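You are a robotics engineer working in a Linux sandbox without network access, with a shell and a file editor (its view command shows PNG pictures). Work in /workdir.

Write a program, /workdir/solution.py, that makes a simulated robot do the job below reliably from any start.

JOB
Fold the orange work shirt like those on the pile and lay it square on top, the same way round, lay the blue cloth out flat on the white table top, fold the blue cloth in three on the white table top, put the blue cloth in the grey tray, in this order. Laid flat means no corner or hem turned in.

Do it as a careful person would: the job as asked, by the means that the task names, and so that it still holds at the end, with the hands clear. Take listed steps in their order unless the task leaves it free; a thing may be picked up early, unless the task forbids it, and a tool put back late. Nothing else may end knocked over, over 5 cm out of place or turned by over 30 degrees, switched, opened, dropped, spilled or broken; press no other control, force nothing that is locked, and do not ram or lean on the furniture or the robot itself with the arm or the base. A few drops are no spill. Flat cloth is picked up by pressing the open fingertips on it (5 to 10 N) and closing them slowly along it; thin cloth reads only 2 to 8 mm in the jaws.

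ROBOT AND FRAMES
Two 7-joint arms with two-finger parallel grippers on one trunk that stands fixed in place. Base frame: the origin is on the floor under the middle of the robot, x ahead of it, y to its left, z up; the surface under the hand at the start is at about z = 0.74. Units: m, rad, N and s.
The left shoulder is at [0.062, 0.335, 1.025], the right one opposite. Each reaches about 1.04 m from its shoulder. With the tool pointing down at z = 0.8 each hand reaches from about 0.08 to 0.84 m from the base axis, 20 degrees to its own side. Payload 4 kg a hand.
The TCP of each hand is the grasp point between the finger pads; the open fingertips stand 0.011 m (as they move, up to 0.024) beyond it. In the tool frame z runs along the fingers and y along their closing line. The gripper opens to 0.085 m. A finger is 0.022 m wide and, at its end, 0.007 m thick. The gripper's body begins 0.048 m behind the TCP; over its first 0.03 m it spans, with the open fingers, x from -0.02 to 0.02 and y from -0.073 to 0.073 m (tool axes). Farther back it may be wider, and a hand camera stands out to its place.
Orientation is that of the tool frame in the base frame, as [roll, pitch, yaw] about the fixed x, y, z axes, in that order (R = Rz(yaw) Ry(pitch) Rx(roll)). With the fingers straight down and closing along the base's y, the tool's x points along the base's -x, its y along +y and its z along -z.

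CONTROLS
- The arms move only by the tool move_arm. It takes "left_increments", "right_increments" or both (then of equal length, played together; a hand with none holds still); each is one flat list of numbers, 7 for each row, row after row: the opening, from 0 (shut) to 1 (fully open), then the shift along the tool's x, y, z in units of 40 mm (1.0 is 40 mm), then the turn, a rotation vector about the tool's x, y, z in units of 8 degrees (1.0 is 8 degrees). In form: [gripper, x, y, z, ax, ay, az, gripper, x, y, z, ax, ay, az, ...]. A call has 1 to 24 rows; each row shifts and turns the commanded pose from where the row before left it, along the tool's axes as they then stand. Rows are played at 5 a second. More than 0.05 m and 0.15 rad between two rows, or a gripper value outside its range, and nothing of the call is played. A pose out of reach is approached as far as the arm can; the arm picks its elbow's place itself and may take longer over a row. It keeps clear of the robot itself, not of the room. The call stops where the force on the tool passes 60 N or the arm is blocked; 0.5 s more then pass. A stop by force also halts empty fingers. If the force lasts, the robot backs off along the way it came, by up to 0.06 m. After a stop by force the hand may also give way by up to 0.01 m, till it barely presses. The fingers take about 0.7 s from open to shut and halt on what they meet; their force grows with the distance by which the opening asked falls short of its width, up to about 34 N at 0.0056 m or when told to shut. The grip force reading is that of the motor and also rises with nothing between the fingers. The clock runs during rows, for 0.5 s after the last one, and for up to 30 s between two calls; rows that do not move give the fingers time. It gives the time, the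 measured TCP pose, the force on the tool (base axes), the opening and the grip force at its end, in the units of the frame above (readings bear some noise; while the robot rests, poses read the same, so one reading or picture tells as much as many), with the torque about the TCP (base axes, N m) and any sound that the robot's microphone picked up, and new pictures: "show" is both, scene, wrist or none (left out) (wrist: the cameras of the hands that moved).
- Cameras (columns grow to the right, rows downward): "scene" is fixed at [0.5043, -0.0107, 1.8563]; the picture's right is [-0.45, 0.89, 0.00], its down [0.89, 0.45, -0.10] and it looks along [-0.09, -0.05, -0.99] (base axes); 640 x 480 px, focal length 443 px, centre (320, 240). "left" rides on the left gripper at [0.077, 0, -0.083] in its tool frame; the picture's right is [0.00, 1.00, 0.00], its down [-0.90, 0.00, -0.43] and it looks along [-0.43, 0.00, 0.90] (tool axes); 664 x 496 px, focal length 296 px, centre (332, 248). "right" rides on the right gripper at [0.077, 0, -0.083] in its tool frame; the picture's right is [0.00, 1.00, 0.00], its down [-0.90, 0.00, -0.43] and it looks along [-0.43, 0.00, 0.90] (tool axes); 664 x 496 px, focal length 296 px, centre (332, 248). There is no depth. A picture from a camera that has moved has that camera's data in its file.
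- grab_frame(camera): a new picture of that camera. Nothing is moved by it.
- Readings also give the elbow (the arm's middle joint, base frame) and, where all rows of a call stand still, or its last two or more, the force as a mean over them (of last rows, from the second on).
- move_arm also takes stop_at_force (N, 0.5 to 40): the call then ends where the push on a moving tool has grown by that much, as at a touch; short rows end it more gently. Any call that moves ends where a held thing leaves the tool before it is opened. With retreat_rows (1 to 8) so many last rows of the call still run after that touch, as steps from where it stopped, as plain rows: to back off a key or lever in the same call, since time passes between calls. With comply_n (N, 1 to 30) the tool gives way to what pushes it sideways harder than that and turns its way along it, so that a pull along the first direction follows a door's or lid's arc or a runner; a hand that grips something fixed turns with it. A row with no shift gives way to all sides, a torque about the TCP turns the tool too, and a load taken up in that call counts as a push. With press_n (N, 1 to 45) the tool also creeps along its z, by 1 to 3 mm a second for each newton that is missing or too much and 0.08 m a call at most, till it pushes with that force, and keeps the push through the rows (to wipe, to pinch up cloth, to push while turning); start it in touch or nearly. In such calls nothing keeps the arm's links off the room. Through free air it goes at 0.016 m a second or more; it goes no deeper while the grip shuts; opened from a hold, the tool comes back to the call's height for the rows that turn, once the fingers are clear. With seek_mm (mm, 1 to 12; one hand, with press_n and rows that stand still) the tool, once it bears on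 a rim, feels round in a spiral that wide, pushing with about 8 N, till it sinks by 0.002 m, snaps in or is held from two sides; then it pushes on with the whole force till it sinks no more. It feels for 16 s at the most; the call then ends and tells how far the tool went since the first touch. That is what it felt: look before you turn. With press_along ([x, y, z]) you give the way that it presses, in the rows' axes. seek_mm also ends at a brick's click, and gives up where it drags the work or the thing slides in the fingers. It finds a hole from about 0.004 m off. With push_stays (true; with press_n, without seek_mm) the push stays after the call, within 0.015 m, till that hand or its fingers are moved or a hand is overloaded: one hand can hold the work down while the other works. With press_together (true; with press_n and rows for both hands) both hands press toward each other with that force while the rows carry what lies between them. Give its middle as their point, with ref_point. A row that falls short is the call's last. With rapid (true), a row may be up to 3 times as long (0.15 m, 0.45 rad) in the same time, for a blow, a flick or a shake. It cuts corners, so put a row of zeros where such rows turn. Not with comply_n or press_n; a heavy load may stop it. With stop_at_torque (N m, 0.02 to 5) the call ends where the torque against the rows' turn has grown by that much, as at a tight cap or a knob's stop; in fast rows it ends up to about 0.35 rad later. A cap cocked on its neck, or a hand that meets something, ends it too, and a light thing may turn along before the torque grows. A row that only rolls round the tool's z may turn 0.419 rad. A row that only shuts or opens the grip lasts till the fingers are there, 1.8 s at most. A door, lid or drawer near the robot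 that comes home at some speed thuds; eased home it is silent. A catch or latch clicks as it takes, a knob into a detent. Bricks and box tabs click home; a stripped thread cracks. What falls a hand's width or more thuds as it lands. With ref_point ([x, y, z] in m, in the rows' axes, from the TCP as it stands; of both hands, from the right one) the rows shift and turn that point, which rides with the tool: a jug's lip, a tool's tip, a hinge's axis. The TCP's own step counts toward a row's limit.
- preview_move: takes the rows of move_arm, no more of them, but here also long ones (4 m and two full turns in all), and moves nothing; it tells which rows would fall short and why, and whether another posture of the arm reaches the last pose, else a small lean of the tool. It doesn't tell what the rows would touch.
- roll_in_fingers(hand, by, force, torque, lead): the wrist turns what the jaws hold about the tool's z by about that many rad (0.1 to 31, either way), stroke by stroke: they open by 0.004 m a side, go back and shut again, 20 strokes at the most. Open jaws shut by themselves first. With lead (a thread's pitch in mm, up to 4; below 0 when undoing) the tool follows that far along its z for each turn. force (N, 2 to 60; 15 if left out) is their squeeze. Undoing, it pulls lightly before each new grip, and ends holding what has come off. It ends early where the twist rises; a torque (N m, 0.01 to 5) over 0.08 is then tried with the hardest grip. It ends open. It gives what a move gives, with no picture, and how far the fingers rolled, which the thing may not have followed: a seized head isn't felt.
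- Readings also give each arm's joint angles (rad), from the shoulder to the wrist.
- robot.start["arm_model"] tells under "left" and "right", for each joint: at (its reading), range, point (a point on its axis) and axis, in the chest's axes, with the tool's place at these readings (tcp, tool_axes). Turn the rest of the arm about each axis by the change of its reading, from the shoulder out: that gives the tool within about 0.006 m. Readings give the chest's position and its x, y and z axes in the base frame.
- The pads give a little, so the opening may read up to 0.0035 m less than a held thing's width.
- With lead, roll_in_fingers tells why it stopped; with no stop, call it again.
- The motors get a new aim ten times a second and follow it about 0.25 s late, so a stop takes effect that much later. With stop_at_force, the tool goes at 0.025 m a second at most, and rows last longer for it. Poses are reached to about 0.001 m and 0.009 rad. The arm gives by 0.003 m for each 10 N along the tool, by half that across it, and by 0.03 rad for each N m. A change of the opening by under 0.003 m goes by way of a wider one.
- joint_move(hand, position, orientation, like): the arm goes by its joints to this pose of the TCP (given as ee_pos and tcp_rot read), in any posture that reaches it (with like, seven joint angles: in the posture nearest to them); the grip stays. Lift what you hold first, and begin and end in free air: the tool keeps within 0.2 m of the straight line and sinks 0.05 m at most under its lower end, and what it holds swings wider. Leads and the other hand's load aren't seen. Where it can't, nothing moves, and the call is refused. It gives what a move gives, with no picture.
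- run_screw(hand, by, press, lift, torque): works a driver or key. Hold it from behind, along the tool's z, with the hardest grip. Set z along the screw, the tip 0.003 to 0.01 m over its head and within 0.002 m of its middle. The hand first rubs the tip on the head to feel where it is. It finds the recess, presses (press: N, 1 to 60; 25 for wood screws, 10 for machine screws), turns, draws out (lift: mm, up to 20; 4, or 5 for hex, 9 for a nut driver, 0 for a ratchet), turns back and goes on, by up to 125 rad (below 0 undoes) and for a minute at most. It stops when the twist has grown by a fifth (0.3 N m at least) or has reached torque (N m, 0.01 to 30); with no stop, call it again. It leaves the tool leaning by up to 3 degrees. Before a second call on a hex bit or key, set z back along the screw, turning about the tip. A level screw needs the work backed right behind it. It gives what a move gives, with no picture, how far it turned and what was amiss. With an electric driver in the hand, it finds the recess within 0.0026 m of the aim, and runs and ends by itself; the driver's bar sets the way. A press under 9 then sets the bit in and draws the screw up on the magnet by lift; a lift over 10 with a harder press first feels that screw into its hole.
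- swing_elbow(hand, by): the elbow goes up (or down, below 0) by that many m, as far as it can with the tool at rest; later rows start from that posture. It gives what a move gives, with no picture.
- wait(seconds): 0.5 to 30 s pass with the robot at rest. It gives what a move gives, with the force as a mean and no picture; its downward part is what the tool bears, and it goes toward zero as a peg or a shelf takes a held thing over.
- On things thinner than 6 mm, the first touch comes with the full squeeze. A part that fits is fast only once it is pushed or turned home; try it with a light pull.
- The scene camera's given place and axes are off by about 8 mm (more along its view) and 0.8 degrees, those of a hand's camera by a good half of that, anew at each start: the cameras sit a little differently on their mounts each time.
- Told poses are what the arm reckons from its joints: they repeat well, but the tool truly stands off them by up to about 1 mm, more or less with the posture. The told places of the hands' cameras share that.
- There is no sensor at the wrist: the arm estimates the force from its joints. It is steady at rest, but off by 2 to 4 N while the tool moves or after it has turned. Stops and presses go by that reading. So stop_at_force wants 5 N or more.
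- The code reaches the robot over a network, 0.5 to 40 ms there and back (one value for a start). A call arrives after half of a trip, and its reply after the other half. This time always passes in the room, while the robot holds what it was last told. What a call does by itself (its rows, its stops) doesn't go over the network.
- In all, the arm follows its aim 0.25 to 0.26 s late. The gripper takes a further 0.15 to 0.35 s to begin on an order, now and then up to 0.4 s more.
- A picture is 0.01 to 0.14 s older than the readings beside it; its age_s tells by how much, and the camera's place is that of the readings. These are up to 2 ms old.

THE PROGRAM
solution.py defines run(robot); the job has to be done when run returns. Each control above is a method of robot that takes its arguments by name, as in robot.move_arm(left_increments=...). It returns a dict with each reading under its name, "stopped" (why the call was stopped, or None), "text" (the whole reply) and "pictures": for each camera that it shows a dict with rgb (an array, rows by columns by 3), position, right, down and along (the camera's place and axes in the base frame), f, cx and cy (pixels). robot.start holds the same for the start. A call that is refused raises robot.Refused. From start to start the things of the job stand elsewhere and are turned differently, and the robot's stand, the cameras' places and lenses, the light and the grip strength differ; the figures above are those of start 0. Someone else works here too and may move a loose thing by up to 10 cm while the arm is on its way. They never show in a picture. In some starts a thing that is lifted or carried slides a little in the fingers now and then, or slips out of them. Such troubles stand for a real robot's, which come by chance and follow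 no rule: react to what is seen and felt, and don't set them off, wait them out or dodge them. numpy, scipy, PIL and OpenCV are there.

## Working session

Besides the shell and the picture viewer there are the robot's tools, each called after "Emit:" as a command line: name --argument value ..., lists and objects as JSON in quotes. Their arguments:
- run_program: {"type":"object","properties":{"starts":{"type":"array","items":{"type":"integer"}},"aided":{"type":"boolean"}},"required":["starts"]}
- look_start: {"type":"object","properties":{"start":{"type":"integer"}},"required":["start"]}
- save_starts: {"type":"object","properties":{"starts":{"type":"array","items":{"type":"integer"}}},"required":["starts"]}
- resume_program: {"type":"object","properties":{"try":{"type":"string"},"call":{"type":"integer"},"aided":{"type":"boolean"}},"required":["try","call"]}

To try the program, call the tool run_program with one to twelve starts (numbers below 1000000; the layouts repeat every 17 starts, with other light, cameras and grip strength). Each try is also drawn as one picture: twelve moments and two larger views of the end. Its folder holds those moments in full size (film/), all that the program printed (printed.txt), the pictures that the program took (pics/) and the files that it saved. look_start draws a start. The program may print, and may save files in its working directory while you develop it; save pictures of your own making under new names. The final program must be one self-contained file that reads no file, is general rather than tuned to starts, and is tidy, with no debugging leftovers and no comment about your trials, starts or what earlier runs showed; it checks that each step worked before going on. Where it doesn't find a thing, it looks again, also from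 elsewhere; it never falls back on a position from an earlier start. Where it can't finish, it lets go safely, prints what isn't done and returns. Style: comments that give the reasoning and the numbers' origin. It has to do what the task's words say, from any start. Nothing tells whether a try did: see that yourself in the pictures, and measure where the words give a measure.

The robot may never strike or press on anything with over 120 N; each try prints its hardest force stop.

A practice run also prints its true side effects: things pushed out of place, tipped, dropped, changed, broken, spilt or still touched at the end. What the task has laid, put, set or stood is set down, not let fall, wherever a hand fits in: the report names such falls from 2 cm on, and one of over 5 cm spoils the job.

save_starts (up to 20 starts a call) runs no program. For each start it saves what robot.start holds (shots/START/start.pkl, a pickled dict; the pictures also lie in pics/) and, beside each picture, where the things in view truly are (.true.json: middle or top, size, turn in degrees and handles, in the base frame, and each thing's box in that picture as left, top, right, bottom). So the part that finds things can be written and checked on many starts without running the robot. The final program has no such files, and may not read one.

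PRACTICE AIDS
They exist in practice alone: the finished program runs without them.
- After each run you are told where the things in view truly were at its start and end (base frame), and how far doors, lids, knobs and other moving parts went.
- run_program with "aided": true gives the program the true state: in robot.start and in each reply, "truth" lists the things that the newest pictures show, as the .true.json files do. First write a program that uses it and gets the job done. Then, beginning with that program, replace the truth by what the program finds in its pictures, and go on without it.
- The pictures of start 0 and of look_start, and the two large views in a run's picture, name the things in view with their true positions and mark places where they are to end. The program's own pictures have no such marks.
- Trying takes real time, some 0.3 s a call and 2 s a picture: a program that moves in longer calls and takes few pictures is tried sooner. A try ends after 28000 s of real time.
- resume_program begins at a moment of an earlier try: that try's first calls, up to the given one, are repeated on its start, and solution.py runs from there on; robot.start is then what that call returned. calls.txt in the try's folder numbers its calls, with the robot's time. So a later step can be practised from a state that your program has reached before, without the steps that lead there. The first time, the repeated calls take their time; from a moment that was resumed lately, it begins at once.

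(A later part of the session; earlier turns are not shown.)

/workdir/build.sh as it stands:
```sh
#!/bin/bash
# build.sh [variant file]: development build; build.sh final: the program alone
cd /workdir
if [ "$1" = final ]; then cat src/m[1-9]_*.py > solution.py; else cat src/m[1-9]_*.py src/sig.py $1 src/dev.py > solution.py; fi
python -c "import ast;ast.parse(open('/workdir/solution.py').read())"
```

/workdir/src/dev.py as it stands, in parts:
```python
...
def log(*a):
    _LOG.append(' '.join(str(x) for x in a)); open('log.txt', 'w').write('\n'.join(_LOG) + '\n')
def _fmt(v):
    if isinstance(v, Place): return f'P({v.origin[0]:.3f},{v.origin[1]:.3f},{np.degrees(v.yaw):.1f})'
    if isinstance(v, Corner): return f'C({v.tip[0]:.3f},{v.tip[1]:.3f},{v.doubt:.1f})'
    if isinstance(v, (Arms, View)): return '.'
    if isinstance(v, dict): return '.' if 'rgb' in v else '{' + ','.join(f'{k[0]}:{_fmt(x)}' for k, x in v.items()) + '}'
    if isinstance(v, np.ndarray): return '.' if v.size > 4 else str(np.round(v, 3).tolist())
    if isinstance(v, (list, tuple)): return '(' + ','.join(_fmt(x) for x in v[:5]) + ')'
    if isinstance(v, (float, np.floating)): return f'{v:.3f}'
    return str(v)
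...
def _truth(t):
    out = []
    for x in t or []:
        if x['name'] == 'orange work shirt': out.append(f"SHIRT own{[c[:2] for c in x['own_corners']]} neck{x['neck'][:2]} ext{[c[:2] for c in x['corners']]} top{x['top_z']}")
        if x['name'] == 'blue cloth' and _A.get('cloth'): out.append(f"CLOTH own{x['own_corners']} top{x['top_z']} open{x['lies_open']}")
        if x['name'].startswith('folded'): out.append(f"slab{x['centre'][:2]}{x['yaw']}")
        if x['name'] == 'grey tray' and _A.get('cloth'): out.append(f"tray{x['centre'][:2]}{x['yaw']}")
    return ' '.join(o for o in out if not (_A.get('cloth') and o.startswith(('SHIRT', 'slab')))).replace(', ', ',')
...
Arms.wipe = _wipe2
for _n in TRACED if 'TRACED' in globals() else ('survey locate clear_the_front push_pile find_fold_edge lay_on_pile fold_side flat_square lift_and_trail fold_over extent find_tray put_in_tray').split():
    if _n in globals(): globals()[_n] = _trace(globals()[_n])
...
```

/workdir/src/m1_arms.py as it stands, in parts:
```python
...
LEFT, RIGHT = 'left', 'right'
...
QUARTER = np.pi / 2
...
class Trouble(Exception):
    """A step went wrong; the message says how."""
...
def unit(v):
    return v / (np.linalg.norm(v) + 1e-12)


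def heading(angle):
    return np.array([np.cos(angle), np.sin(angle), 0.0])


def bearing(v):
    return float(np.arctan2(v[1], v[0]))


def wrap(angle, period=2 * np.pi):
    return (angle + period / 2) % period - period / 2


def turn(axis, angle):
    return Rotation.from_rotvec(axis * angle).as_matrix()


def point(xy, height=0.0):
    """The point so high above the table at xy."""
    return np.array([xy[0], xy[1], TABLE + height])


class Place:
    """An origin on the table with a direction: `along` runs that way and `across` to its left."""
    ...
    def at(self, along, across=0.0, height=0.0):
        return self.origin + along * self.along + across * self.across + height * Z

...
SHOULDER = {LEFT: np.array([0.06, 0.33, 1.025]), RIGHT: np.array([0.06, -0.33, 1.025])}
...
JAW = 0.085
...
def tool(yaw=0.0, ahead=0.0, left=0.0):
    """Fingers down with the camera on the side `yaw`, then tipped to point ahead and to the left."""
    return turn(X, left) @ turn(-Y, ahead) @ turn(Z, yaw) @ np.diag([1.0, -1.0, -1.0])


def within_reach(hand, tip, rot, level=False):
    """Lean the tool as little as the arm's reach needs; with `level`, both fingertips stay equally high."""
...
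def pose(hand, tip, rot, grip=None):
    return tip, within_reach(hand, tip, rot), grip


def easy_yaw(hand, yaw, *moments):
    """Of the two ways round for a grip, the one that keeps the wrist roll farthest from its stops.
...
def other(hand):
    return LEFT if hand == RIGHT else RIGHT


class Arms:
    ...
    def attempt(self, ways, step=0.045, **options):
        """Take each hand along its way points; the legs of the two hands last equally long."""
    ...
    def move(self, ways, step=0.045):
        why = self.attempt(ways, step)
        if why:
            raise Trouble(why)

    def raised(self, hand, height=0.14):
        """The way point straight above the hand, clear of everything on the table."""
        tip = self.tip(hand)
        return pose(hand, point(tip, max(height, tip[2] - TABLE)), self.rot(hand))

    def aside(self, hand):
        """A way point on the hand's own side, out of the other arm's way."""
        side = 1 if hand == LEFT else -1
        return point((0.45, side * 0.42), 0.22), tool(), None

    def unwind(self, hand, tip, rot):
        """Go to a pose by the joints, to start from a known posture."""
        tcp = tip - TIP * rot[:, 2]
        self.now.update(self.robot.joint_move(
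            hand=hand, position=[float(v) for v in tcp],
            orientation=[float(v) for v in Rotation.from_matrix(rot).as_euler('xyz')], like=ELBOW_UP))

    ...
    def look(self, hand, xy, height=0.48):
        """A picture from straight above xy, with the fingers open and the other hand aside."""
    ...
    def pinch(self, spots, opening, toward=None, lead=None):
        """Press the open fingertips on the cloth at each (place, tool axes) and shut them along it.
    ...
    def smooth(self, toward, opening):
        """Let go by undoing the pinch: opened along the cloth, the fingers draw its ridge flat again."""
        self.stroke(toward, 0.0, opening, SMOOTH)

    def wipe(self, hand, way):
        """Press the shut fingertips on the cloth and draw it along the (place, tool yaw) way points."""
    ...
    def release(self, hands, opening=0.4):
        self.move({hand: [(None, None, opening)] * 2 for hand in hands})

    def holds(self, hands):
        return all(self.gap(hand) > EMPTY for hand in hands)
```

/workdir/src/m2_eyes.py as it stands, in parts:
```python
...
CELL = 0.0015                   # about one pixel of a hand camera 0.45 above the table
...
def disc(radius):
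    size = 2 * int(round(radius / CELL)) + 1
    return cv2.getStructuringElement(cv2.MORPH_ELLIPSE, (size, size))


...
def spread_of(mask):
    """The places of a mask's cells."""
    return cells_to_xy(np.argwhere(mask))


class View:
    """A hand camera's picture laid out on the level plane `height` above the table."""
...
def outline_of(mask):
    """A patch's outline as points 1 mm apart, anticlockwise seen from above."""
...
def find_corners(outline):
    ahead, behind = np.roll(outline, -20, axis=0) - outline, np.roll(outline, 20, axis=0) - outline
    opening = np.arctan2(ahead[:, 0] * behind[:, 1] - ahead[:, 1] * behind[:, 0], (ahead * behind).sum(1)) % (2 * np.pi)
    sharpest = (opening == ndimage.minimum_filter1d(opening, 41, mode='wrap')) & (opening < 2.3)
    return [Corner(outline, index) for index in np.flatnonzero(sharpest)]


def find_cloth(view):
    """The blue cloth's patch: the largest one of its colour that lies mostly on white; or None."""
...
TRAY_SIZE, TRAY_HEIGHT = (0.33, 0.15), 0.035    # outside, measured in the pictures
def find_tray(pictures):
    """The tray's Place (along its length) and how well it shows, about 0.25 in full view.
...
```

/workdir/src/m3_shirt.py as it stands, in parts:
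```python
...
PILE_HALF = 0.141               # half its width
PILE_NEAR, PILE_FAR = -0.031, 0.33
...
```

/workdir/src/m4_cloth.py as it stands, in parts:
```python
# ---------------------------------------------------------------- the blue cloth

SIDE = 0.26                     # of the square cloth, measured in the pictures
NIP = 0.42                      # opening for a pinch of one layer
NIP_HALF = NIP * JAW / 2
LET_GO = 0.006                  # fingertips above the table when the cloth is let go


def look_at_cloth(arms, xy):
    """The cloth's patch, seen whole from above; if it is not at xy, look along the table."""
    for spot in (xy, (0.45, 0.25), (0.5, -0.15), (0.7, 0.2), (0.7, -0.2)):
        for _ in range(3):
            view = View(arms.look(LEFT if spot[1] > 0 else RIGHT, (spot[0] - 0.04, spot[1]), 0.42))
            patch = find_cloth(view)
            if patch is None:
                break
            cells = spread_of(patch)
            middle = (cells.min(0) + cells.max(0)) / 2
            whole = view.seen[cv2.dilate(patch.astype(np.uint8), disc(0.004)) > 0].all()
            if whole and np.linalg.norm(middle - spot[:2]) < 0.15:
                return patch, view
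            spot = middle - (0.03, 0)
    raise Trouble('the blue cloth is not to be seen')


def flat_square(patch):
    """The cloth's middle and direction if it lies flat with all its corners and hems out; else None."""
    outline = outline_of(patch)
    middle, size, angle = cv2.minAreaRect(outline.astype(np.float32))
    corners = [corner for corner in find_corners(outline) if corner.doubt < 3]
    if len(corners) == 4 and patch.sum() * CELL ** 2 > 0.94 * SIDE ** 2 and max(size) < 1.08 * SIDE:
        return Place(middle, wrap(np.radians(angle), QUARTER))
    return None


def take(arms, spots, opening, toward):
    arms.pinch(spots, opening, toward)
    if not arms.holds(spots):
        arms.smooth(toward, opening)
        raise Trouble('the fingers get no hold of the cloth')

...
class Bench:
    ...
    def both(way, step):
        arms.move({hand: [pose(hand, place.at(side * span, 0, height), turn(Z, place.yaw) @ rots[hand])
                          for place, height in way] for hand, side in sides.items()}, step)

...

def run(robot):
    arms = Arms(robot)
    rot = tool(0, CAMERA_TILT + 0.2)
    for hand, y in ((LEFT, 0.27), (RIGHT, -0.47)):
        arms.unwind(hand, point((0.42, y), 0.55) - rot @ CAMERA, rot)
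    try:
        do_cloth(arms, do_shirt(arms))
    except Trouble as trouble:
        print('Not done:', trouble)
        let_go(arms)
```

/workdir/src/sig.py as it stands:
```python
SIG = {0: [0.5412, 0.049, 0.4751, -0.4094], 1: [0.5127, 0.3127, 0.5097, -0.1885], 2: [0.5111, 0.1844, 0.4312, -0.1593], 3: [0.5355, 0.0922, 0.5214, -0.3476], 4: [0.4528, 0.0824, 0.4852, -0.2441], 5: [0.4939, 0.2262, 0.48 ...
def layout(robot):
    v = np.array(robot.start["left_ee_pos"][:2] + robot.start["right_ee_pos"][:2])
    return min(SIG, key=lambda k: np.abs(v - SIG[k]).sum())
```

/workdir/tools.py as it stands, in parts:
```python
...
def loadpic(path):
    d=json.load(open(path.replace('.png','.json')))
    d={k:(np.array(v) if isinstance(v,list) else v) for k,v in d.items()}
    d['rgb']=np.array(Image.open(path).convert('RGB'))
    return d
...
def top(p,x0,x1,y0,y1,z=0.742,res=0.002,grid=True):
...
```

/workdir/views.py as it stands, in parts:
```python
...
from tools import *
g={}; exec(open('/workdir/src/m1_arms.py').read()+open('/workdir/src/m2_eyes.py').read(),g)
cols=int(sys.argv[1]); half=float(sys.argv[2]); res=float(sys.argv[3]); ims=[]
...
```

View /workdir/tmp/m.jpg

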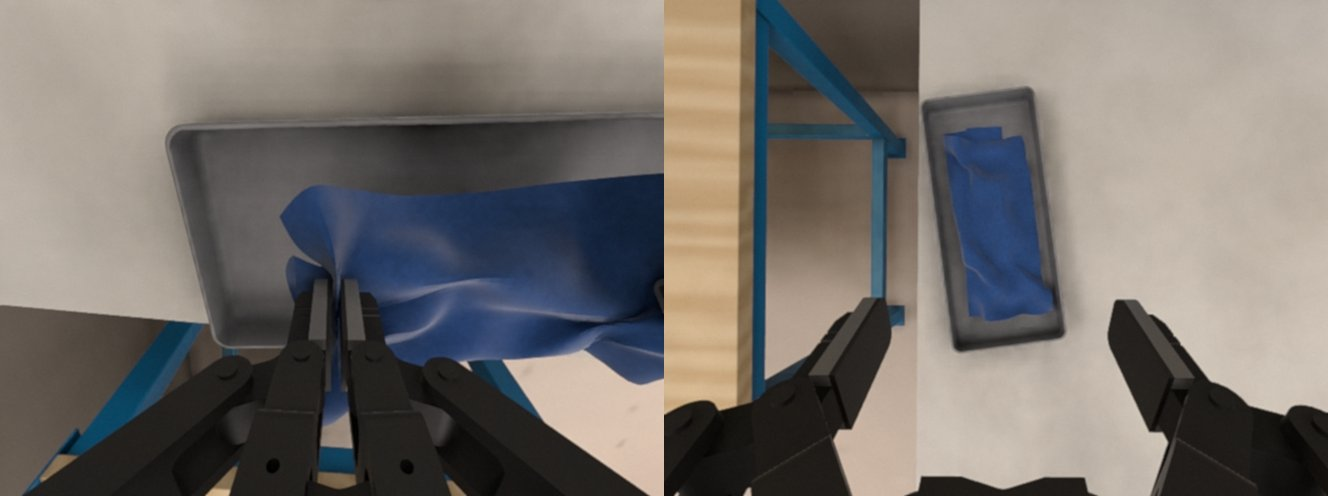

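```bash
cd /workdir && cp src/m4_cloth.py tmp/m4_old2.py && python - <<'EOF'
s=open('src/m4_cloth.py').read()
head='''# ---------------------------------------------------------------- the blue cloth

SIDE = 0.26                     # of the square cloth, measured in the pictures
DIAGONAL = SIDE * np.sqrt(2)
NIP = 0.5                       # opening for a pinch of one layer; from a narrower one it may not rise
WAD = 0.55                      # opening for a pinch of three layers
FINGER_IN = 0.024               # from a corner, so that both shut fingertips stand on the cloth
HEM_IN = 0.035                  # from a hem, so that it does not curl round a pinch


def look_at_cloth(arms, xy):
    """The cloth's patch, seen whole from above; if it is not at xy, look along the table."""
    for spot in (xy, (0.45, 0.25), (0.5, -0.15), (0.7, 0.2), (0.7, -0.2)):
        for _ in range(3):
            view = View(arms.look(LEFT if spot[1] > 0 else RIGHT, (spot[0] - 0.04, spot[1]), 0.42))
            patch = find_cloth(view)
            if patch is None:
                break
            cells = spread_of(patch)
            middle = (cells.min(0) + cells.max(0)) / 2
            whole = view.seen[cv2.dilate(patch.astype(np.uint8), disc(0.004)) > 0].all()
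            if whole and np.linalg.norm(middle - spot[:2]) < 0.15:
                return Cloth(patch)
            spot = middle - (0.03, 0)
    raise Trouble('the blue cloth is not to be seen')


class Cloth:
    """What the cloth's patch tells of how it lies."""

    def __init__(self, patch):
        self.cells, self.outline = spread_of(patch), outline_of(patch)
        self.middle = point(self.cells.mean(0))
        self.share = len(self.cells) * CELL ** 2 / SIDE ** 2
        self.corners = [corner for corner in find_corners(self.outline) if corner.doubt < 3]
        line = self.outline.astype(np.float32)
        middle, self.size, angle = cv2.minAreaRect(line)
        self.place = Place(middle, wrap(np.radians(angle), QUARTER))
        # A ridge that runs out to a hem draws the hem in there.
        self.dent = cv2.contourArea(cv2.convexHull(line)) / cv2.contourArea(line) - 1

    def is_flat(self, slack=1.0):
        """Four corners, and the size and shape of the square within what the camera's errors allow."""
        fill = self.share * SIDE ** 2 / np.prod(self.size)
        return (len(self.corners) == 4 and min(self.share, fill) > 1 - 0.04 * slack and self.dent < DENT * slack
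                and max(self.size) < 1.08 * SIDE)

    def extent(self, place):
        local = place.local(self.cells)
        return np.percentile(local, 0.5, axis=0), np.percentile(local, 99.5, axis=0)

    def turned_corner(self):
        """If it is flat but for one corner: where that belongs, the way in from there, and its flap's depth."""
        for first, middle, last in itertools.permutations(self.corners, 3):
            sides = [first.tip - middle.tip, last.tip - middle.tip]
            square = abs(sides[0] @ sides[1]) < 0.12 * SIDE ** 2
            if len(self.corners) == 3 and square and all(abs(np.linalg.norm(side) - SIDE) < 0.015 for side in sides):
                tip, inward = middle.tip + sum(sides), -unit(sum(sides))
                depth = ((self.outline - tip[:2]) @ inward[:2]).min()
                if 0.008 < depth < 0.07:
                    return tip, inward, depth
        return None


DENT = 0.02


def take(arms, spots, opening, toward):
    """Pinch the cloth at each spot; a hand that gets nothing tries again, wider."""
    arms.pinch(spots, opening, toward)
    for _ in range(3):
        empty = {hand: way for hand, way in toward.items() if not arms.holds([hand])}
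        if not empty:
            return
        arms.smooth(empty, opening)
        opening += 0.08
        arms.pinch({hand: spots[hand] for hand in empty}, opening, empty)
    if not arms.holds(spots):
        raise Trouble('the fingers get no hold of the cloth')


def beyond(tray, points):
    """How far points lie outside the tray's outline."""
    return (np.abs(tray.local(points)) - np.array(TRAY_SIZE) / 2).max(-1)


class Bench:
    """The free part of the table between the pile and the tray, with the place where the cloth is folded."""

    def __init__(self, pile, tray):
        self.tray = tray
        self.near, self.right = pile.at(PILE_NEAR)[0], pile.origin[1] + PILE_HALF
        left = min(tray.at(a * TRAY_SIZE[0] / 2, b * TRAY_SIZE[1] / 2)[1] for a in (1, -1) for b in (1, -1))
        # However the cloth is turned, its corners then stay 0.05 off the tray and 0.08 off the table's edge.
        self.middle = point((self.near + DIAGONAL / 2 + 0.08, np.clip(left - DIAGONAL / 2 - 0.05, -0.17, -0.06)))

    def suits(self, cloth):
        """Whether both hands reach the flat cloth with little lean, and it lies clear of all else."""
        reach = [np.linalg.norm((cloth.place.at(along, side * (SIDE / 2 - HEM_IN)) - SHOULDER[hand])[:2])
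                 for hand, side in ((LEFT, 1), (RIGHT, -1)) for along in (-SIDE / 2, SIDE / 4)]
        near, right = cloth.outline.min(0)
        return (0.27 < min(reach) and max(reach) < 0.76 and near > self.near + 0.02 and right > self.right + 0.03
                and beyond(self.tray, cloth.outline).min() > 0.02)

    def plan_wipe(self, corner, least, trail, goal):
        """The cost, hand and way points of the best stroke from a corner that is at least so long.

        It sets out along the diagonal, so that the cloth is only ever pulled, then bends and runs
        straight again. The cloth swings in behind like a trailer of length `trail`, and should end
        at the goal, square to the robot.
        """
        step, radius = 0.025, 1.3 * trail
        start = corner.tip + FINGER_IN * corner.inward
        plans = []
        for lead, arc, tail in itertools.product((0.025, 0.075), np.arange(-0.275, 0.28, step), np.arange(0.05, 0.45, step)):
            run = np.arange(0, lead + abs(arc) + tail, step)
            course = bearing(-corner.inward) + np.sign(arc) * np.clip(run - lead, 0, abs(arc)) / radius
            path = start[:2] + step * np.cumsum(np.c_[np.cos(course), np.sin(course)] * (run > 0)[:, None], axis=0)
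            lie = np.array(list(itertools.accumulate(course, lambda old, new: old + step / trail * np.sin(new - old))))
            reach, hand = min((np.linalg.norm(path - SHOULDER[hand][:2], axis=1).max(), hand) for hand in SHOULDER)
            faults = (reach - 0.8, self.near + 0.05 - path[:, 0].min(), self.right + 0.1 - path[:, 1].min(),
                      0.05 - beyond(self.tray, path[1:]).min(), least - run[-1])
            middle = point(path[-1]) - (DIAGONAL / 2 - FINGER_IN) * heading(lie[-1])
            cost = (np.linalg.norm(middle - goal) + 0.03 * abs(wrap(lie[-1] - QUARTER / 2, QUARTER))
                    + 0.1 * abs(arc) + 0.2 * (0.075 - lead) + 3 * np.maximum(faults, 0).sum())
            # The hand turns with the cloth, about the middle of the wrist's range.
            yaws = bearing(self.middle - SHOULDER[hand]) + lie - (lie[0] + lie[-1]) / 2
            plans.append((cost, hand, list(zip(map(point, path), yaws))))
        return min(plans, key=lambda plan: plan[0])

    def choose_wipe(self, cloth):
        """The hand and way points of the stroke that does the most good."""
        # A heap follows any bend. An open square turns about a point 0.23 behind its corner, and
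        # it wrinkles on a tighter one.
        trail = 0.07 if cloth.share < 0.6 else 0.23
        choices = []
        for corner in cloth.corners:
            # A stroke takes out the slack along its diagonal, and best that next to its corner.
            slack = DIAGONAL - np.ptp(cloth.outline @ corner.inward[:2])
            short = DIAGONAL / 2 - (cloth.middle - corner.tip) @ corner.inward
            least, goal = 0.05 + 1.5 * slack, self.middle
            if SHORT and beyond(self.tray, cloth.outline).min() < 0.01:
                # What leans on the tray shows no corner there, so it is only drawn clear at first.
                least, goal = SHORT, cloth.middle + 0.08 * unit(self.middle - cloth.middle)
            cost, hand, way = self.plan_wipe(corner, least, trail, goal)
            choices.append((cost - 2 * slack - 3 * short + 0.2 * max(corner.doubt - 2, 0) - FAR * (cloth.share < 0.6) * corner.tip[0], hand, way))
        return min(choices, key=lambda choice: choice[0])[1:]


SHORT, FAR = 0.17, 2


def lift_and_trail(arms, tip, way, height, end):
    """Pinch the cloth, lift it until what lies behind hangs free, and lower it along `way` to `end`."""
    hand = RIGHT if max(tip[1], end[1]) < 0.2 else LEFT
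    rot = tool(easy_yaw(hand, bearing(way) + QUARTER, (tip, 0), (end, 0)))
    arms.stand_aside(other(hand))
    take(arms, {hand: (tip, within_reach(hand, tip, rot, level=True))}, NIP, {hand: 0 * Z})
    # The last bit goes straight down, so that the cloth ahead of the fingers is not tucked under.
    arms.move({hand: [pose(hand, tip + height * Z, rot), pose(hand, end + height * (Z - way), rot),
                      pose(hand, end + 0.03 * Z, rot), pose(hand, end + 0.006 * Z, rot)]}, step=0.03)
    arms.smooth({hand: 0 * Z}, NIP)


def let_go(arms):
    """Open both hands where they are and lift them clear."""
    arms.attempt({hand: [(None, None, max(0.5, arms.grip[hand]))] * 2 for hand in SHOULDER})
    arms.attempt({hand: [arms.raised(hand)] for hand in SHOULDER})


def spread_cloth(arms, xy, bench):
    """Draw the cloth over the table by its corners until it lies flat where it can be folded."""
    strokes = 0
    for _ in range(20):
        cloth = look_at_cloth(arms, xy)
        if cloth.is_flat(1.0 if strokes < 5 else 1.5) and bench.suits(cloth):
            return cloth
        flap = cloth.turned_corner()
        try:
            if flap:
                # Dragging does not undo a small flap. Lifted from inside, it falls open; the pleat left is drawn out next.
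                tip, inward, depth = flap
                reach = 2 * depth + 0.035
                lift_and_trail(arms, tip + reach * inward, inward, reach + 0.01, tip + 1.6 * reach * inward)
                xy = cloth.middle
            elif cloth.corners and (strokes < 5 or cloth.share > 0.9):
                hand, way = bench.choose_wipe(cloth)
                arms.stand_aside(other(hand))
                arms.wipe(hand, way)
                strokes += 1
                xy = way[-1][0] + DIAGONAL / 2 * unit(way[-2][0] - way[-1][0])
            else:
                # Hung from its outermost point and trailed over the table, the cloth shows other corners.
                edge = point(cloth.outline[np.argmax(np.linalg.norm(cloth.outline - cloth.middle[:2], axis=1))])
                way = unit(edge - cloth.middle)
                lift_and_trail(arms, edge - 0.04 * way, way, DIAGONAL, bench.middle + 0.14 * way)
                strokes, xy = 0, bench.middle
        except Trouble as trouble:
            print(trouble)
            let_go(arms)
    raise Trouble('the cloth would not lie flat')


def fold_in_three(arms, cloth):
    """Pinch up the line a third in from the far hem and carry it to the near hem: the middle third turns
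    over on the near one, and the far third comes to lie on top of both."""
    place = cloth.place
    low, high = cloth.extent(place)
    third = (high[0] - low[0]) / 3
    across = {LEFT: high[1] - HEM_IN, RIGHT: low[1] + HEM_IN}

    def grip(hand, along, height):
        tip = place.at(along, across[hand], height)
        return tip, within_reach(hand, tip, tool(place.yaw + (QUARTER if hand == LEFT else -QUARTER)), level=True)

    # Let go, the ridge falls over toward the near hem and adds ROLL to the top layer.
    take(arms, {hand: grip(hand, high[0] - third + ROLL, 0) for hand in across}, NIP, dict.fromkeys(across, -place.along))
    crease, radius = low[0] + third, third + ROLL - NIP * JAW / 2
    # The arc stays inside that radius, or the near third would be dragged along.
    arc = [(crease + s * radius, h * radius) for s, h in ((0.75, 0.4), (0.35, 0.75), (-0.1, 0.85), (-0.55, 0.6))]
    arms.move({hand: [(*grip(hand, *at), None) for at in arc + [(low[0] + END, 0.014)]] for hand in across}, step=0.02)
    arms.release(across, 0.25)


ROLL, END = 0.013, 0.022


def as_strip(cloth):
    """The Place along a cloth that is folded in three, and its half length; or None."""
    # The layers of a fold never lie exactly on each other: allow as much as for a garment.
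    if abs(min(cloth.size) - SIDE / 3) > 0.028 or abs(max(cloth.size) - SIDE) > 0.028:
        return None
    low, high = cloth.extent(cloth.place)
    lengthwise = high[0] - low[0] > high[1] - low[1]
    return Place(cloth.place.origin, wrap(cloth.place.yaw + lengthwise * QUARTER, np.pi) + QUARTER), (high - low).max() / 2


def look_at_tray(arms, guess):
    for shift in ((0, 0), (-0.1, -0.1), (0.1, -0.1), (0, 0.12)):
        xy = guess.origin[:2] + shift
        picture = arms.look(LEFT, xy - (0.05, 0), 0.45)
        tray, score = find_tray([picture])
        if score > 0.1 and np.linalg.norm(tray.origin[:2] - xy) > 0.08:
            picture = arms.look(LEFT, tray.origin[:2] - (0.05, 0), 0.45)
            tray, score = find_tray([picture])
        if score > 0.1:
            return tray, picture
    raise Trouble('the tray is not to be seen')


def put_in_tray(arms, strip, half_length, tray):
    """Carry the folded cloth level between both hands and set it down along the tray."""
    # The right hand takes the tray's end that it reaches more easily.
    tray = Place(tray.origin, wrap(tray.yaw - 1.05, np.pi) + 1.05)
    by = wrap(tray.yaw - strip.yaw)
    sides = {LEFT: 1, RIGHT: -1}
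    wide = half_length - 0.014 - WAD * JAW / 2
    span = wide - WAD * JAW / 2
    # Each hand leans from the start as it will have to at the tray, so that the cloth is not twisted.
    rots = {}
    for hand, side in sides.items():
        yaw = easy_yaw(hand, tray.yaw + QUARTER, (strip.at(side * span), -by), (tray.at(side * span), 0))
        rots[hand] = turn(Z, -tray.yaw) @ within_reach(hand, tray.at(side * span), tool(yaw), level=True)
    take(arms, {hand: (strip.at(side * wide), turn(Z, strip.yaw) @ rots[hand]) for hand, side in sides.items()}, WAD,
         {hand: -side * strip.along for hand, side in sides.items()})

    def carry(way, step):
        arms.move({hand: [pose(hand, place.at(side * span, 0, height), turn(Z, place.yaw) @ rots[hand])
                          for place, height in way] for hand, side in sides.items()}, step)
        if not arms.holds(sides):
            raise Trouble('the cloth slipped from the fingers')

    between = [Place(strip.origin + s * (tray.origin - strip.origin), strip.yaw + s * by) for s in (0.25, 0.5, 0.75, 1)]
    carry([(strip, 0.09)] + [(place, 0.13) for place in between], 0.035)
    # The cloth hides part of the tray from here, so only a clear shift of the tray is believed.
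    seen, score = find_tray([arms.picture(hand) for hand in sides])
    if score > 0.1 and np.linalg.norm(seen.origin - tray.origin) > 0.03:
        tray = Place(seen.origin, tray.yaw + wrap(seen.yaw - tray.yaw, np.pi))
        carry([(tray, 0.13)], 0.035)
    carry([(tray, 0.015)], 0.02)
    arms.smooth({hand: -side * tray.along for hand, side in sides.items()}, WAD)


def do_cloth(arms, pile):
    picture = arms.look(LEFT, (0.45, 0.24), 0.52)
    patch = find_cloth(View(picture))
    xy = spread_of(patch).mean(0) if patch is not None else (0.45, 0.1)
    tray, _ = find_tray([picture])
    cloth = spread_cloth(arms, xy, Bench(pile, tray))
    fold_in_three(arms, cloth)
    strip = as_strip(look_at_cloth(arms, cloth.middle))
    if strip is None:
        raise Trouble('the cloth is not folded in three')
    tray, _ = look_at_tray(arms, tray)
    put_in_tray(arms, *strip, tray)
    look_at_tray(arms, tray)


'''
tail=s[s.index('def run(robot):'):]
open('src/m4_cloth.py','w').write(head+tail)
s=open('src/m1_arms.py').read()
s=s.replace('''    def unwind(self, hand, tip, rot):''','''    def stand_aside(self, hand):
        if np.linalg.norm(self.tip(hand) - self.aside(hand)[0]) > 0.05:
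            self.move({hand: [self.raised(hand), self.aside(hand)]})

    def unwind(self, hand, tip, rot):''')
open('src/m1_arms.py','w').write(s)
s=open('src/dev.py').read()
s=s.replace("flat_square lift_and_trail fold_over extent find_tray put_in_tray","look_at_cloth lift_and_trail as_strip find_tray put_in_tray")
s=s.replace("    if isinstance(v, (Arms, View)): return '.'","    if isinstance(v, (Arms, View)): return '.'\n    if isinstance(v, Cloth): return f'Cloth({_fmt(v.place)} sh {v.share:.3f} size {v.size[0]:.3f} {v.size[1]:.3f} dent {v.dent:.3f} {[round(float(c.doubt),1) for c in v.corners]} {v.is_flat()})'")
s=s.replace("""out.append(f"tray{x['centre'][:2]}{x['yaw']}")""","""out.append(f"tray{x['centre'][:2]}{x['yaw']}" if _A.get('tray') != x['centre'] else ''); _A['tray'] = x['centre']""")
s=s.replace("CLOTH own{x['own_corners']}","CLOTH own{[c[:2] if c[2] < 0.7435 else c for c in x['own_corners']]}")
open('src/dev.py','w').write(s)
EOF
cat > t_flat.py <<'EOF'
import glob,re,sys
from tools import *
g={}; exec(''.join(open(f).read() for f in sorted(glob.glob('src/m[1-9]_*.py'))),g)
rows=[]
for lg in sorted(glob.glob('runs/0*/log.txt')):
    if int(lg[5:8])<int(sys.argv[1]): continue
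    for m in re.finditer(r'(v\d\d) . CLOTH own(\S+) top(\S+) open(\S+)',open(lg).read()):
        if float(m[4])<0.93: continue
        pic=loadpic(lg.replace('log.txt',m[1]+'.png')); v=g['View'](pic); p=g['find_cloth'](v)
        if p is None: continue
        c=g['Cloth'](p)
        rows.append((float(m[4]),float(m[3]),lg[5:-8],m[1],len(c.corners),c.share,c.share*.26**2/np.prod(c.size),c.dent,c.is_flat(),c.is_flat(1.5)))
for r in sorted(rows): print('%.2f %.3f %-12s %s c%d share %.3f fill %.3f dent %.3f %s %s'%r)
EOF
python t_flat.py 10
```

```text
0.93 0.763 021_start10  v04 c4 share 0.956 fill 0.915 dent 0.032 False False
0.94 0.757 013_start1   v05 c4 share 0.976 fill 0.953 dent 0.021 False True
0.97 0.751 013_start3   v03 c3 share 0.966 fill 0.945 dent 0.017 False False
0.97 0.751 015_start3   v01 c3 share 0.964 fill 0.946 dent 0.016 False False
0.98 0.750 021_start1   v05 c4 share 1.002 fill 0.953 dent 0.015 False True
0.98 0.753 015_start3   v02 c3 share 0.975 fill 0.963 dent 0.014 False False
0.98 0.756 021_start2   v03 c4 share 0.975 fill 0.969 dent 0.023 False True
0.98 0.756 021_start2   v04 c4 share 0.977 fill 0.969 dent 0.023 False True
0.98 0.757 013_start0   v03 c4 share 0.997 fill 0.955 dent 0.021 False True
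0.98 0.757 017_start0   v01 c4 share 0.998 fill 0.955 dent 0.021 False True
0.98 0.757 018_start0   v01 c4 share 1.000 fill 0.958 dent 0.020 False True
0.99 0.746 021_start0   v03 c4 share 1.013 fill 0.980 dent 0.014 True True
1.00 0.745 019_start3   v02 c4 share 0.988 fill 0.972 dent 0.016 True True
1.00 0.746 021_start1   v06 c4 share 1.032 fill 0.969 dent 0.014 True True
1.00 0.746 021_start1   v07 c4 share 1.035 fill 0.971 dent 0.014 True True
1.00 0.750 021_start10  v10 c4 share 0.958 fill 0.918 dent 0.013 False False
1.00 0.750 021_start10  v11 c4 share 1.038 fill 0.988 dent 0.013 True True
```

```bash
cd /workdir && python - <<'EOF'
s=open('src/m4_cloth.py').read()
s=s.replace("""        self.dent = cv2.contourArea(cv2.convexHull(line)) / cv2.contourArea(line) - 1
""","""        hull = cv2.convexHull(line)
        self.dent = max(cv2.pointPolygonTest(hull, (float(x), float(y)), True) for x, y in line[::3])
""")
s=s.replace("self.dent < DENT * slack","self.dent < 0.006 * slack").replace("DENT = 0.02\n\n\n","")
open('src/m4_cloth.py','w').write(s)
EOF
cat > src/noshirt.py <<'EOF'
CY = {**dict.fromkeys((0,6,7,13,16), -.35), **dict.fromkeys((3,4,8,9,12), -.3), **dict.fromkeys((2,10,11), -.25), **dict.fromkeys((5,15), -.2), **dict.fromkeys((1,14), -.15)}
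def do_shirt(arms):
    # development only: heap the shirt out of the way
    cy = CY[layout(arms.robot)]
    arms.pinch({RIGHT: (point((0.62, cy + 0.03)), tool())}, 0.6, {RIGHT: Y})
    arms.move({RIGHT: [pose(RIGHT, point((0.65, cy - 0.1), 0.42), tool()), pose(RIGHT, point((0.78, cy - 0.55), 0.3), tool()), pose(RIGHT, point((0.78, cy - 0.55), 0.12), tool())]}, step=0.049)
    arms.release([RIGHT], 0.6)
    arms.move({RIGHT: [arms.raised(RIGHT, 0.25), arms.aside(RIGHT)]})
    return Place((HEM[layout(arms.robot)] + 0.005, cy - 0.436), 0.0)
EOF
python - <<'EOF'
import json,glob
H={}
for s in range(17):
    for f in glob.glob(f'/workdir/shots/{s}/pics/*.true.json'):
        d=json.load(open(f)); th=d['things'] if 'things' in d else d
        for x in (th if isinstance(th,list) else th.values()):
            if isinstance(x,dict) and x.get('name')=='orange work shirt': H[s]=x['own_corners'][0][0]
print(H)
open('/workdir/src/sig.py','a').write(f'HEM = {H}\n')
EOF
(cat src/noshirt.py; cat <<'EOF'
def variant(robot):
    if layout(robot) == 1: globals().update(SHORT=0)
EOF
) > src/v3.py && ./build.sh src/v3.py
```

```text
{0: 0.278, 1: 0.278, 2: 0.228, 3: 0.278, 4: 0.278, 5: 0.228, 6: 0.278, 7: 0.278, 8: 0.228, 9: 0.278, 10: 0.228, 11: 0.228, 12: 0.228, 13: 0.228, 14: 0.228, 15: 0.328, 16: 0.228}
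```

Emit:
run_program --starts '[35,44,23,28]' --aided true

```text
start 35: the program ran to its end; ended at 127 s after 47 calls; force stops 0; side effects: none; picture: runs/023_start35/film.png
truly, at the start (base frame, m): orange work shirt middle [0.645, -0.15, 0.742], its own corners (two of the hem, then the upper outer ends) [[0.278, 0.099, 0.742], [0.278, -0.399, 0.742], [0.827, -0.512, 0.741], [0.827, 0.212, 0.741]], the middle of its top edge [0.959, -0.15, 0.742], 100% lying open; blue cloth middle [0.418, 0.257, 0.754], its own corners [[0.337, 0.332, 0.742], [0.384, 0.255, 0.741], [0.396, 0.134, 0.741], [0.492, 0.234, 0.787]], 39% lying open; white table top top [0.63, -0.15, 0.74], turned -90.0 degrees; wash tray top [0.58, 0.33, 0.744], turned -90.0 degrees; grey tray middle [0.58, 0.33, 0.757], turned -90.0 degrees
truly, at the end (base frame, m): orange work shirt middle [0.779, -0.713, 0.765], its own corners (two of the hem, then the upper outer ends) [[0.712, -0.51, 0.747], [0.651, -0.596, 0.742], [0.733, -0.645, 0.741], [0.781, -0.532, 0.741]], the middle of its top edge [0.786, -0.638, 0.758], 21% lying open; blue cloth middle [0.588, 0.329, 0.753], its own corners [[0.608, 0.449, 0.755], [0.602, 0.433, 0.745], [0.593, 0.223, 0.745], [0.616, 0.21, 0.761]], 34% lying open; white table top top [0.63, -0.15, 0.74], turned -90.0 degrees; wash tray top [0.58, 0.33, 0.744], turned -90.0 degrees; folded orange work shirt middle [0.437, -0.586, 0.769], turned -89.0 degrees; folded orange work shirt middle [0.455, -0.593, 0.749], turned -91.0 degrees; grey tray middle [0.58, 0.33, 0.757], turned -90.0 degrees

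start 44: the program ran to its end; ended at 208 s after 104 calls; force stops 0; side effects: none; picture: runs/023_start44/film.png
truly, at the start (base frame, m): orange work shirt middle [0.595, -0.25, 0.742], its own corners (two of the hem, then the upper outer ends) [[0.228, -0.001, 0.742], [0.228, -0.499, 0.742], [0.777, -0.612, 0.741], [0.777, 0.112, 0.741]], the middle of its top edge [0.909, -0.25, 0.742], 100% lying open; blue cloth middle [0.368, 0.157, 0.754], its own corners [[0.287, 0.232, 0.742], [0.334, 0.155, 0.741], [0.346, 0.034, 0.741], [0.442, 0.134, 0.787]], 39% lying open; white table top top [0.58, -0.25, 0.74], turned -90.0 degrees; wash tray top [0.53, 0.23, 0.744], turned -90.0 degrees; grey tray middle [0.53, 0.23, 0.757], turned -90.0 degrees
truly, at the end (base frame, m): orange work shirt middle [0.772, -0.81, 0.768], its own corners (two of the hem, then the upper outer ends) [[0.713, -0.548, 0.754], [0.681, -0.631, 0.742], [0.804, -0.784, 0.741], [0.767, -0.673, 0.741]], the middle of its top edge [0.8, -0.837, 0.749], 22% lying open; blue cloth middle [0.541, 0.214, 0.753], its own corners [[0.574, 0.332, 0.748], [0.594, 0.266, 0.745], [0.484, 0.121, 0.745], [0.574, 0.105, 0.761]], 30% lying open; white table top top [0.58, -0.25, 0.74], turned -90.0 degrees; wash tray top [0.53, 0.23, 0.744], turned -90.0 degrees; grey tray middle [0.53, 0.23, 0.757], turned -90.0 degrees; folded orange work shirt middle [0.387, -0.686, 0.769], turned -89.0 degrees; folded orange work shirt middle [0.405, -0.693, 0.749], turned -91.0 degrees

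start 23: the program ran to its end; ended at 128 s after 47 calls; force stops 0; side effects: none; picture: runs/023_start23/film.png
truly, at the start (base frame, m): orange work shirt middle [0.645, -0.35, 0.742], its own corners (two of the hem, then the upper outer ends) [[0.278, -0.101, 0.742], [0.278, -0.599, 0.742], [0.827, -0.712, 0.741], [0.827, 0.012, 0.741]], the middle of its top edge [0.959, -0.35, 0.742], 100% lying open; blue cloth middle [0.419, 0.057, 0.753], its own corners [[0.337, 0.132, 0.742], [0.384, 0.055, 0.741], [0.396, -0.066, 0.741], [0.552, 0.037, 0.741]], 43% lying open; white table top top [0.63, -0.35, 0.74], turned -90.0 degrees; wash tray top [0.715, 0.128, 0.744], turned -5.0 degrees; grey tray middle [0.715, 0.128, 0.757], turned -5.0 degrees
truly, at the end (base frame, m): blue cloth middle [0.732, 0.117, 0.749], its own corners [[0.855, 0.06, 0.747], [0.858, 0.146, 0.745], [0.609, 0.186, 0.745], [0.601, 0.088, 0.767]], 38% lying open; white table top top [0.63, -0.35, 0.74], turned -90.0 degrees; wash tray top [0.715, 0.128, 0.744], turned -5.0 degrees; grey tray middle [0.715, 0.128, 0.757], turned -5.0 degrees; folded orange work shirt middle [0.437, -0.786, 0.769], turned -89.0 degrees; folded orange work shirt middle [0.455, -0.793, 0.749], turned -91.0 degrees

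start 28: the program ran to its end; ended at 126 s after 48 calls; force stops 0; side effects: none; picture: runs/023_start28/film.png
truly, at the start (base frame, m): orange work shirt middle [0.595, -0.25, 0.742], its own corners (two of the hem, then the upper outer ends) [[0.228, -0.001, 0.742], [0.228, -0.499, 0.742], [0.777, -0.612, 0.741], [0.777, 0.112, 0.741]], the middle of its top edge [0.909, -0.25, 0.742], 100% lying open; blue cloth middle [0.369, 0.157, 0.753], its own corners [[0.287, 0.232, 0.742], [0.334, 0.155, 0.741], [0.346, 0.034, 0.741], [0.502, 0.137, 0.741]], 43% lying open; white table top top [0.58, -0.25, 0.74], turned -90.0 degrees; wash tray top [0.754, 0.329, 0.744], turned 61.0 degrees
truly, at the end (base frame, m): orange work shirt middle [0.776, -0.77, 0.772], its own corners (two of the hem, then the upper outer ends) [[0.71, -0.567, 0.75], [0.582, -0.625, 0.742], [0.768, -0.692, 0.741], [0.808, -0.692, 0.742]], the middle of its top edge [0.852, -0.754, 0.751], 18% lying open; blue cloth middle [0.709, 0.338, 0.755], its own corners [[0.707, 0.196, 0.75], [0.843, 0.419, 0.745], [0.718, 0.477, 0.742], [0.591, 0.245, 0.742]], 54% lying open; white table top top [0.58, -0.25, 0.74], turned -90.0 degrees; wash tray top [0.744, 0.313, 0.744], turned 61.0 degrees; folded orange work shirt middle [0.387, -0.686, 0.769], turned -89.0 degrees; grey tray middle [0.744, 0.313, 0.757], turned 61.0 degrees; folded orange work shirt middle [0.405, -0.693, 0.749], turned -91.0 degrees
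Not done: the tray is not to be seen
```

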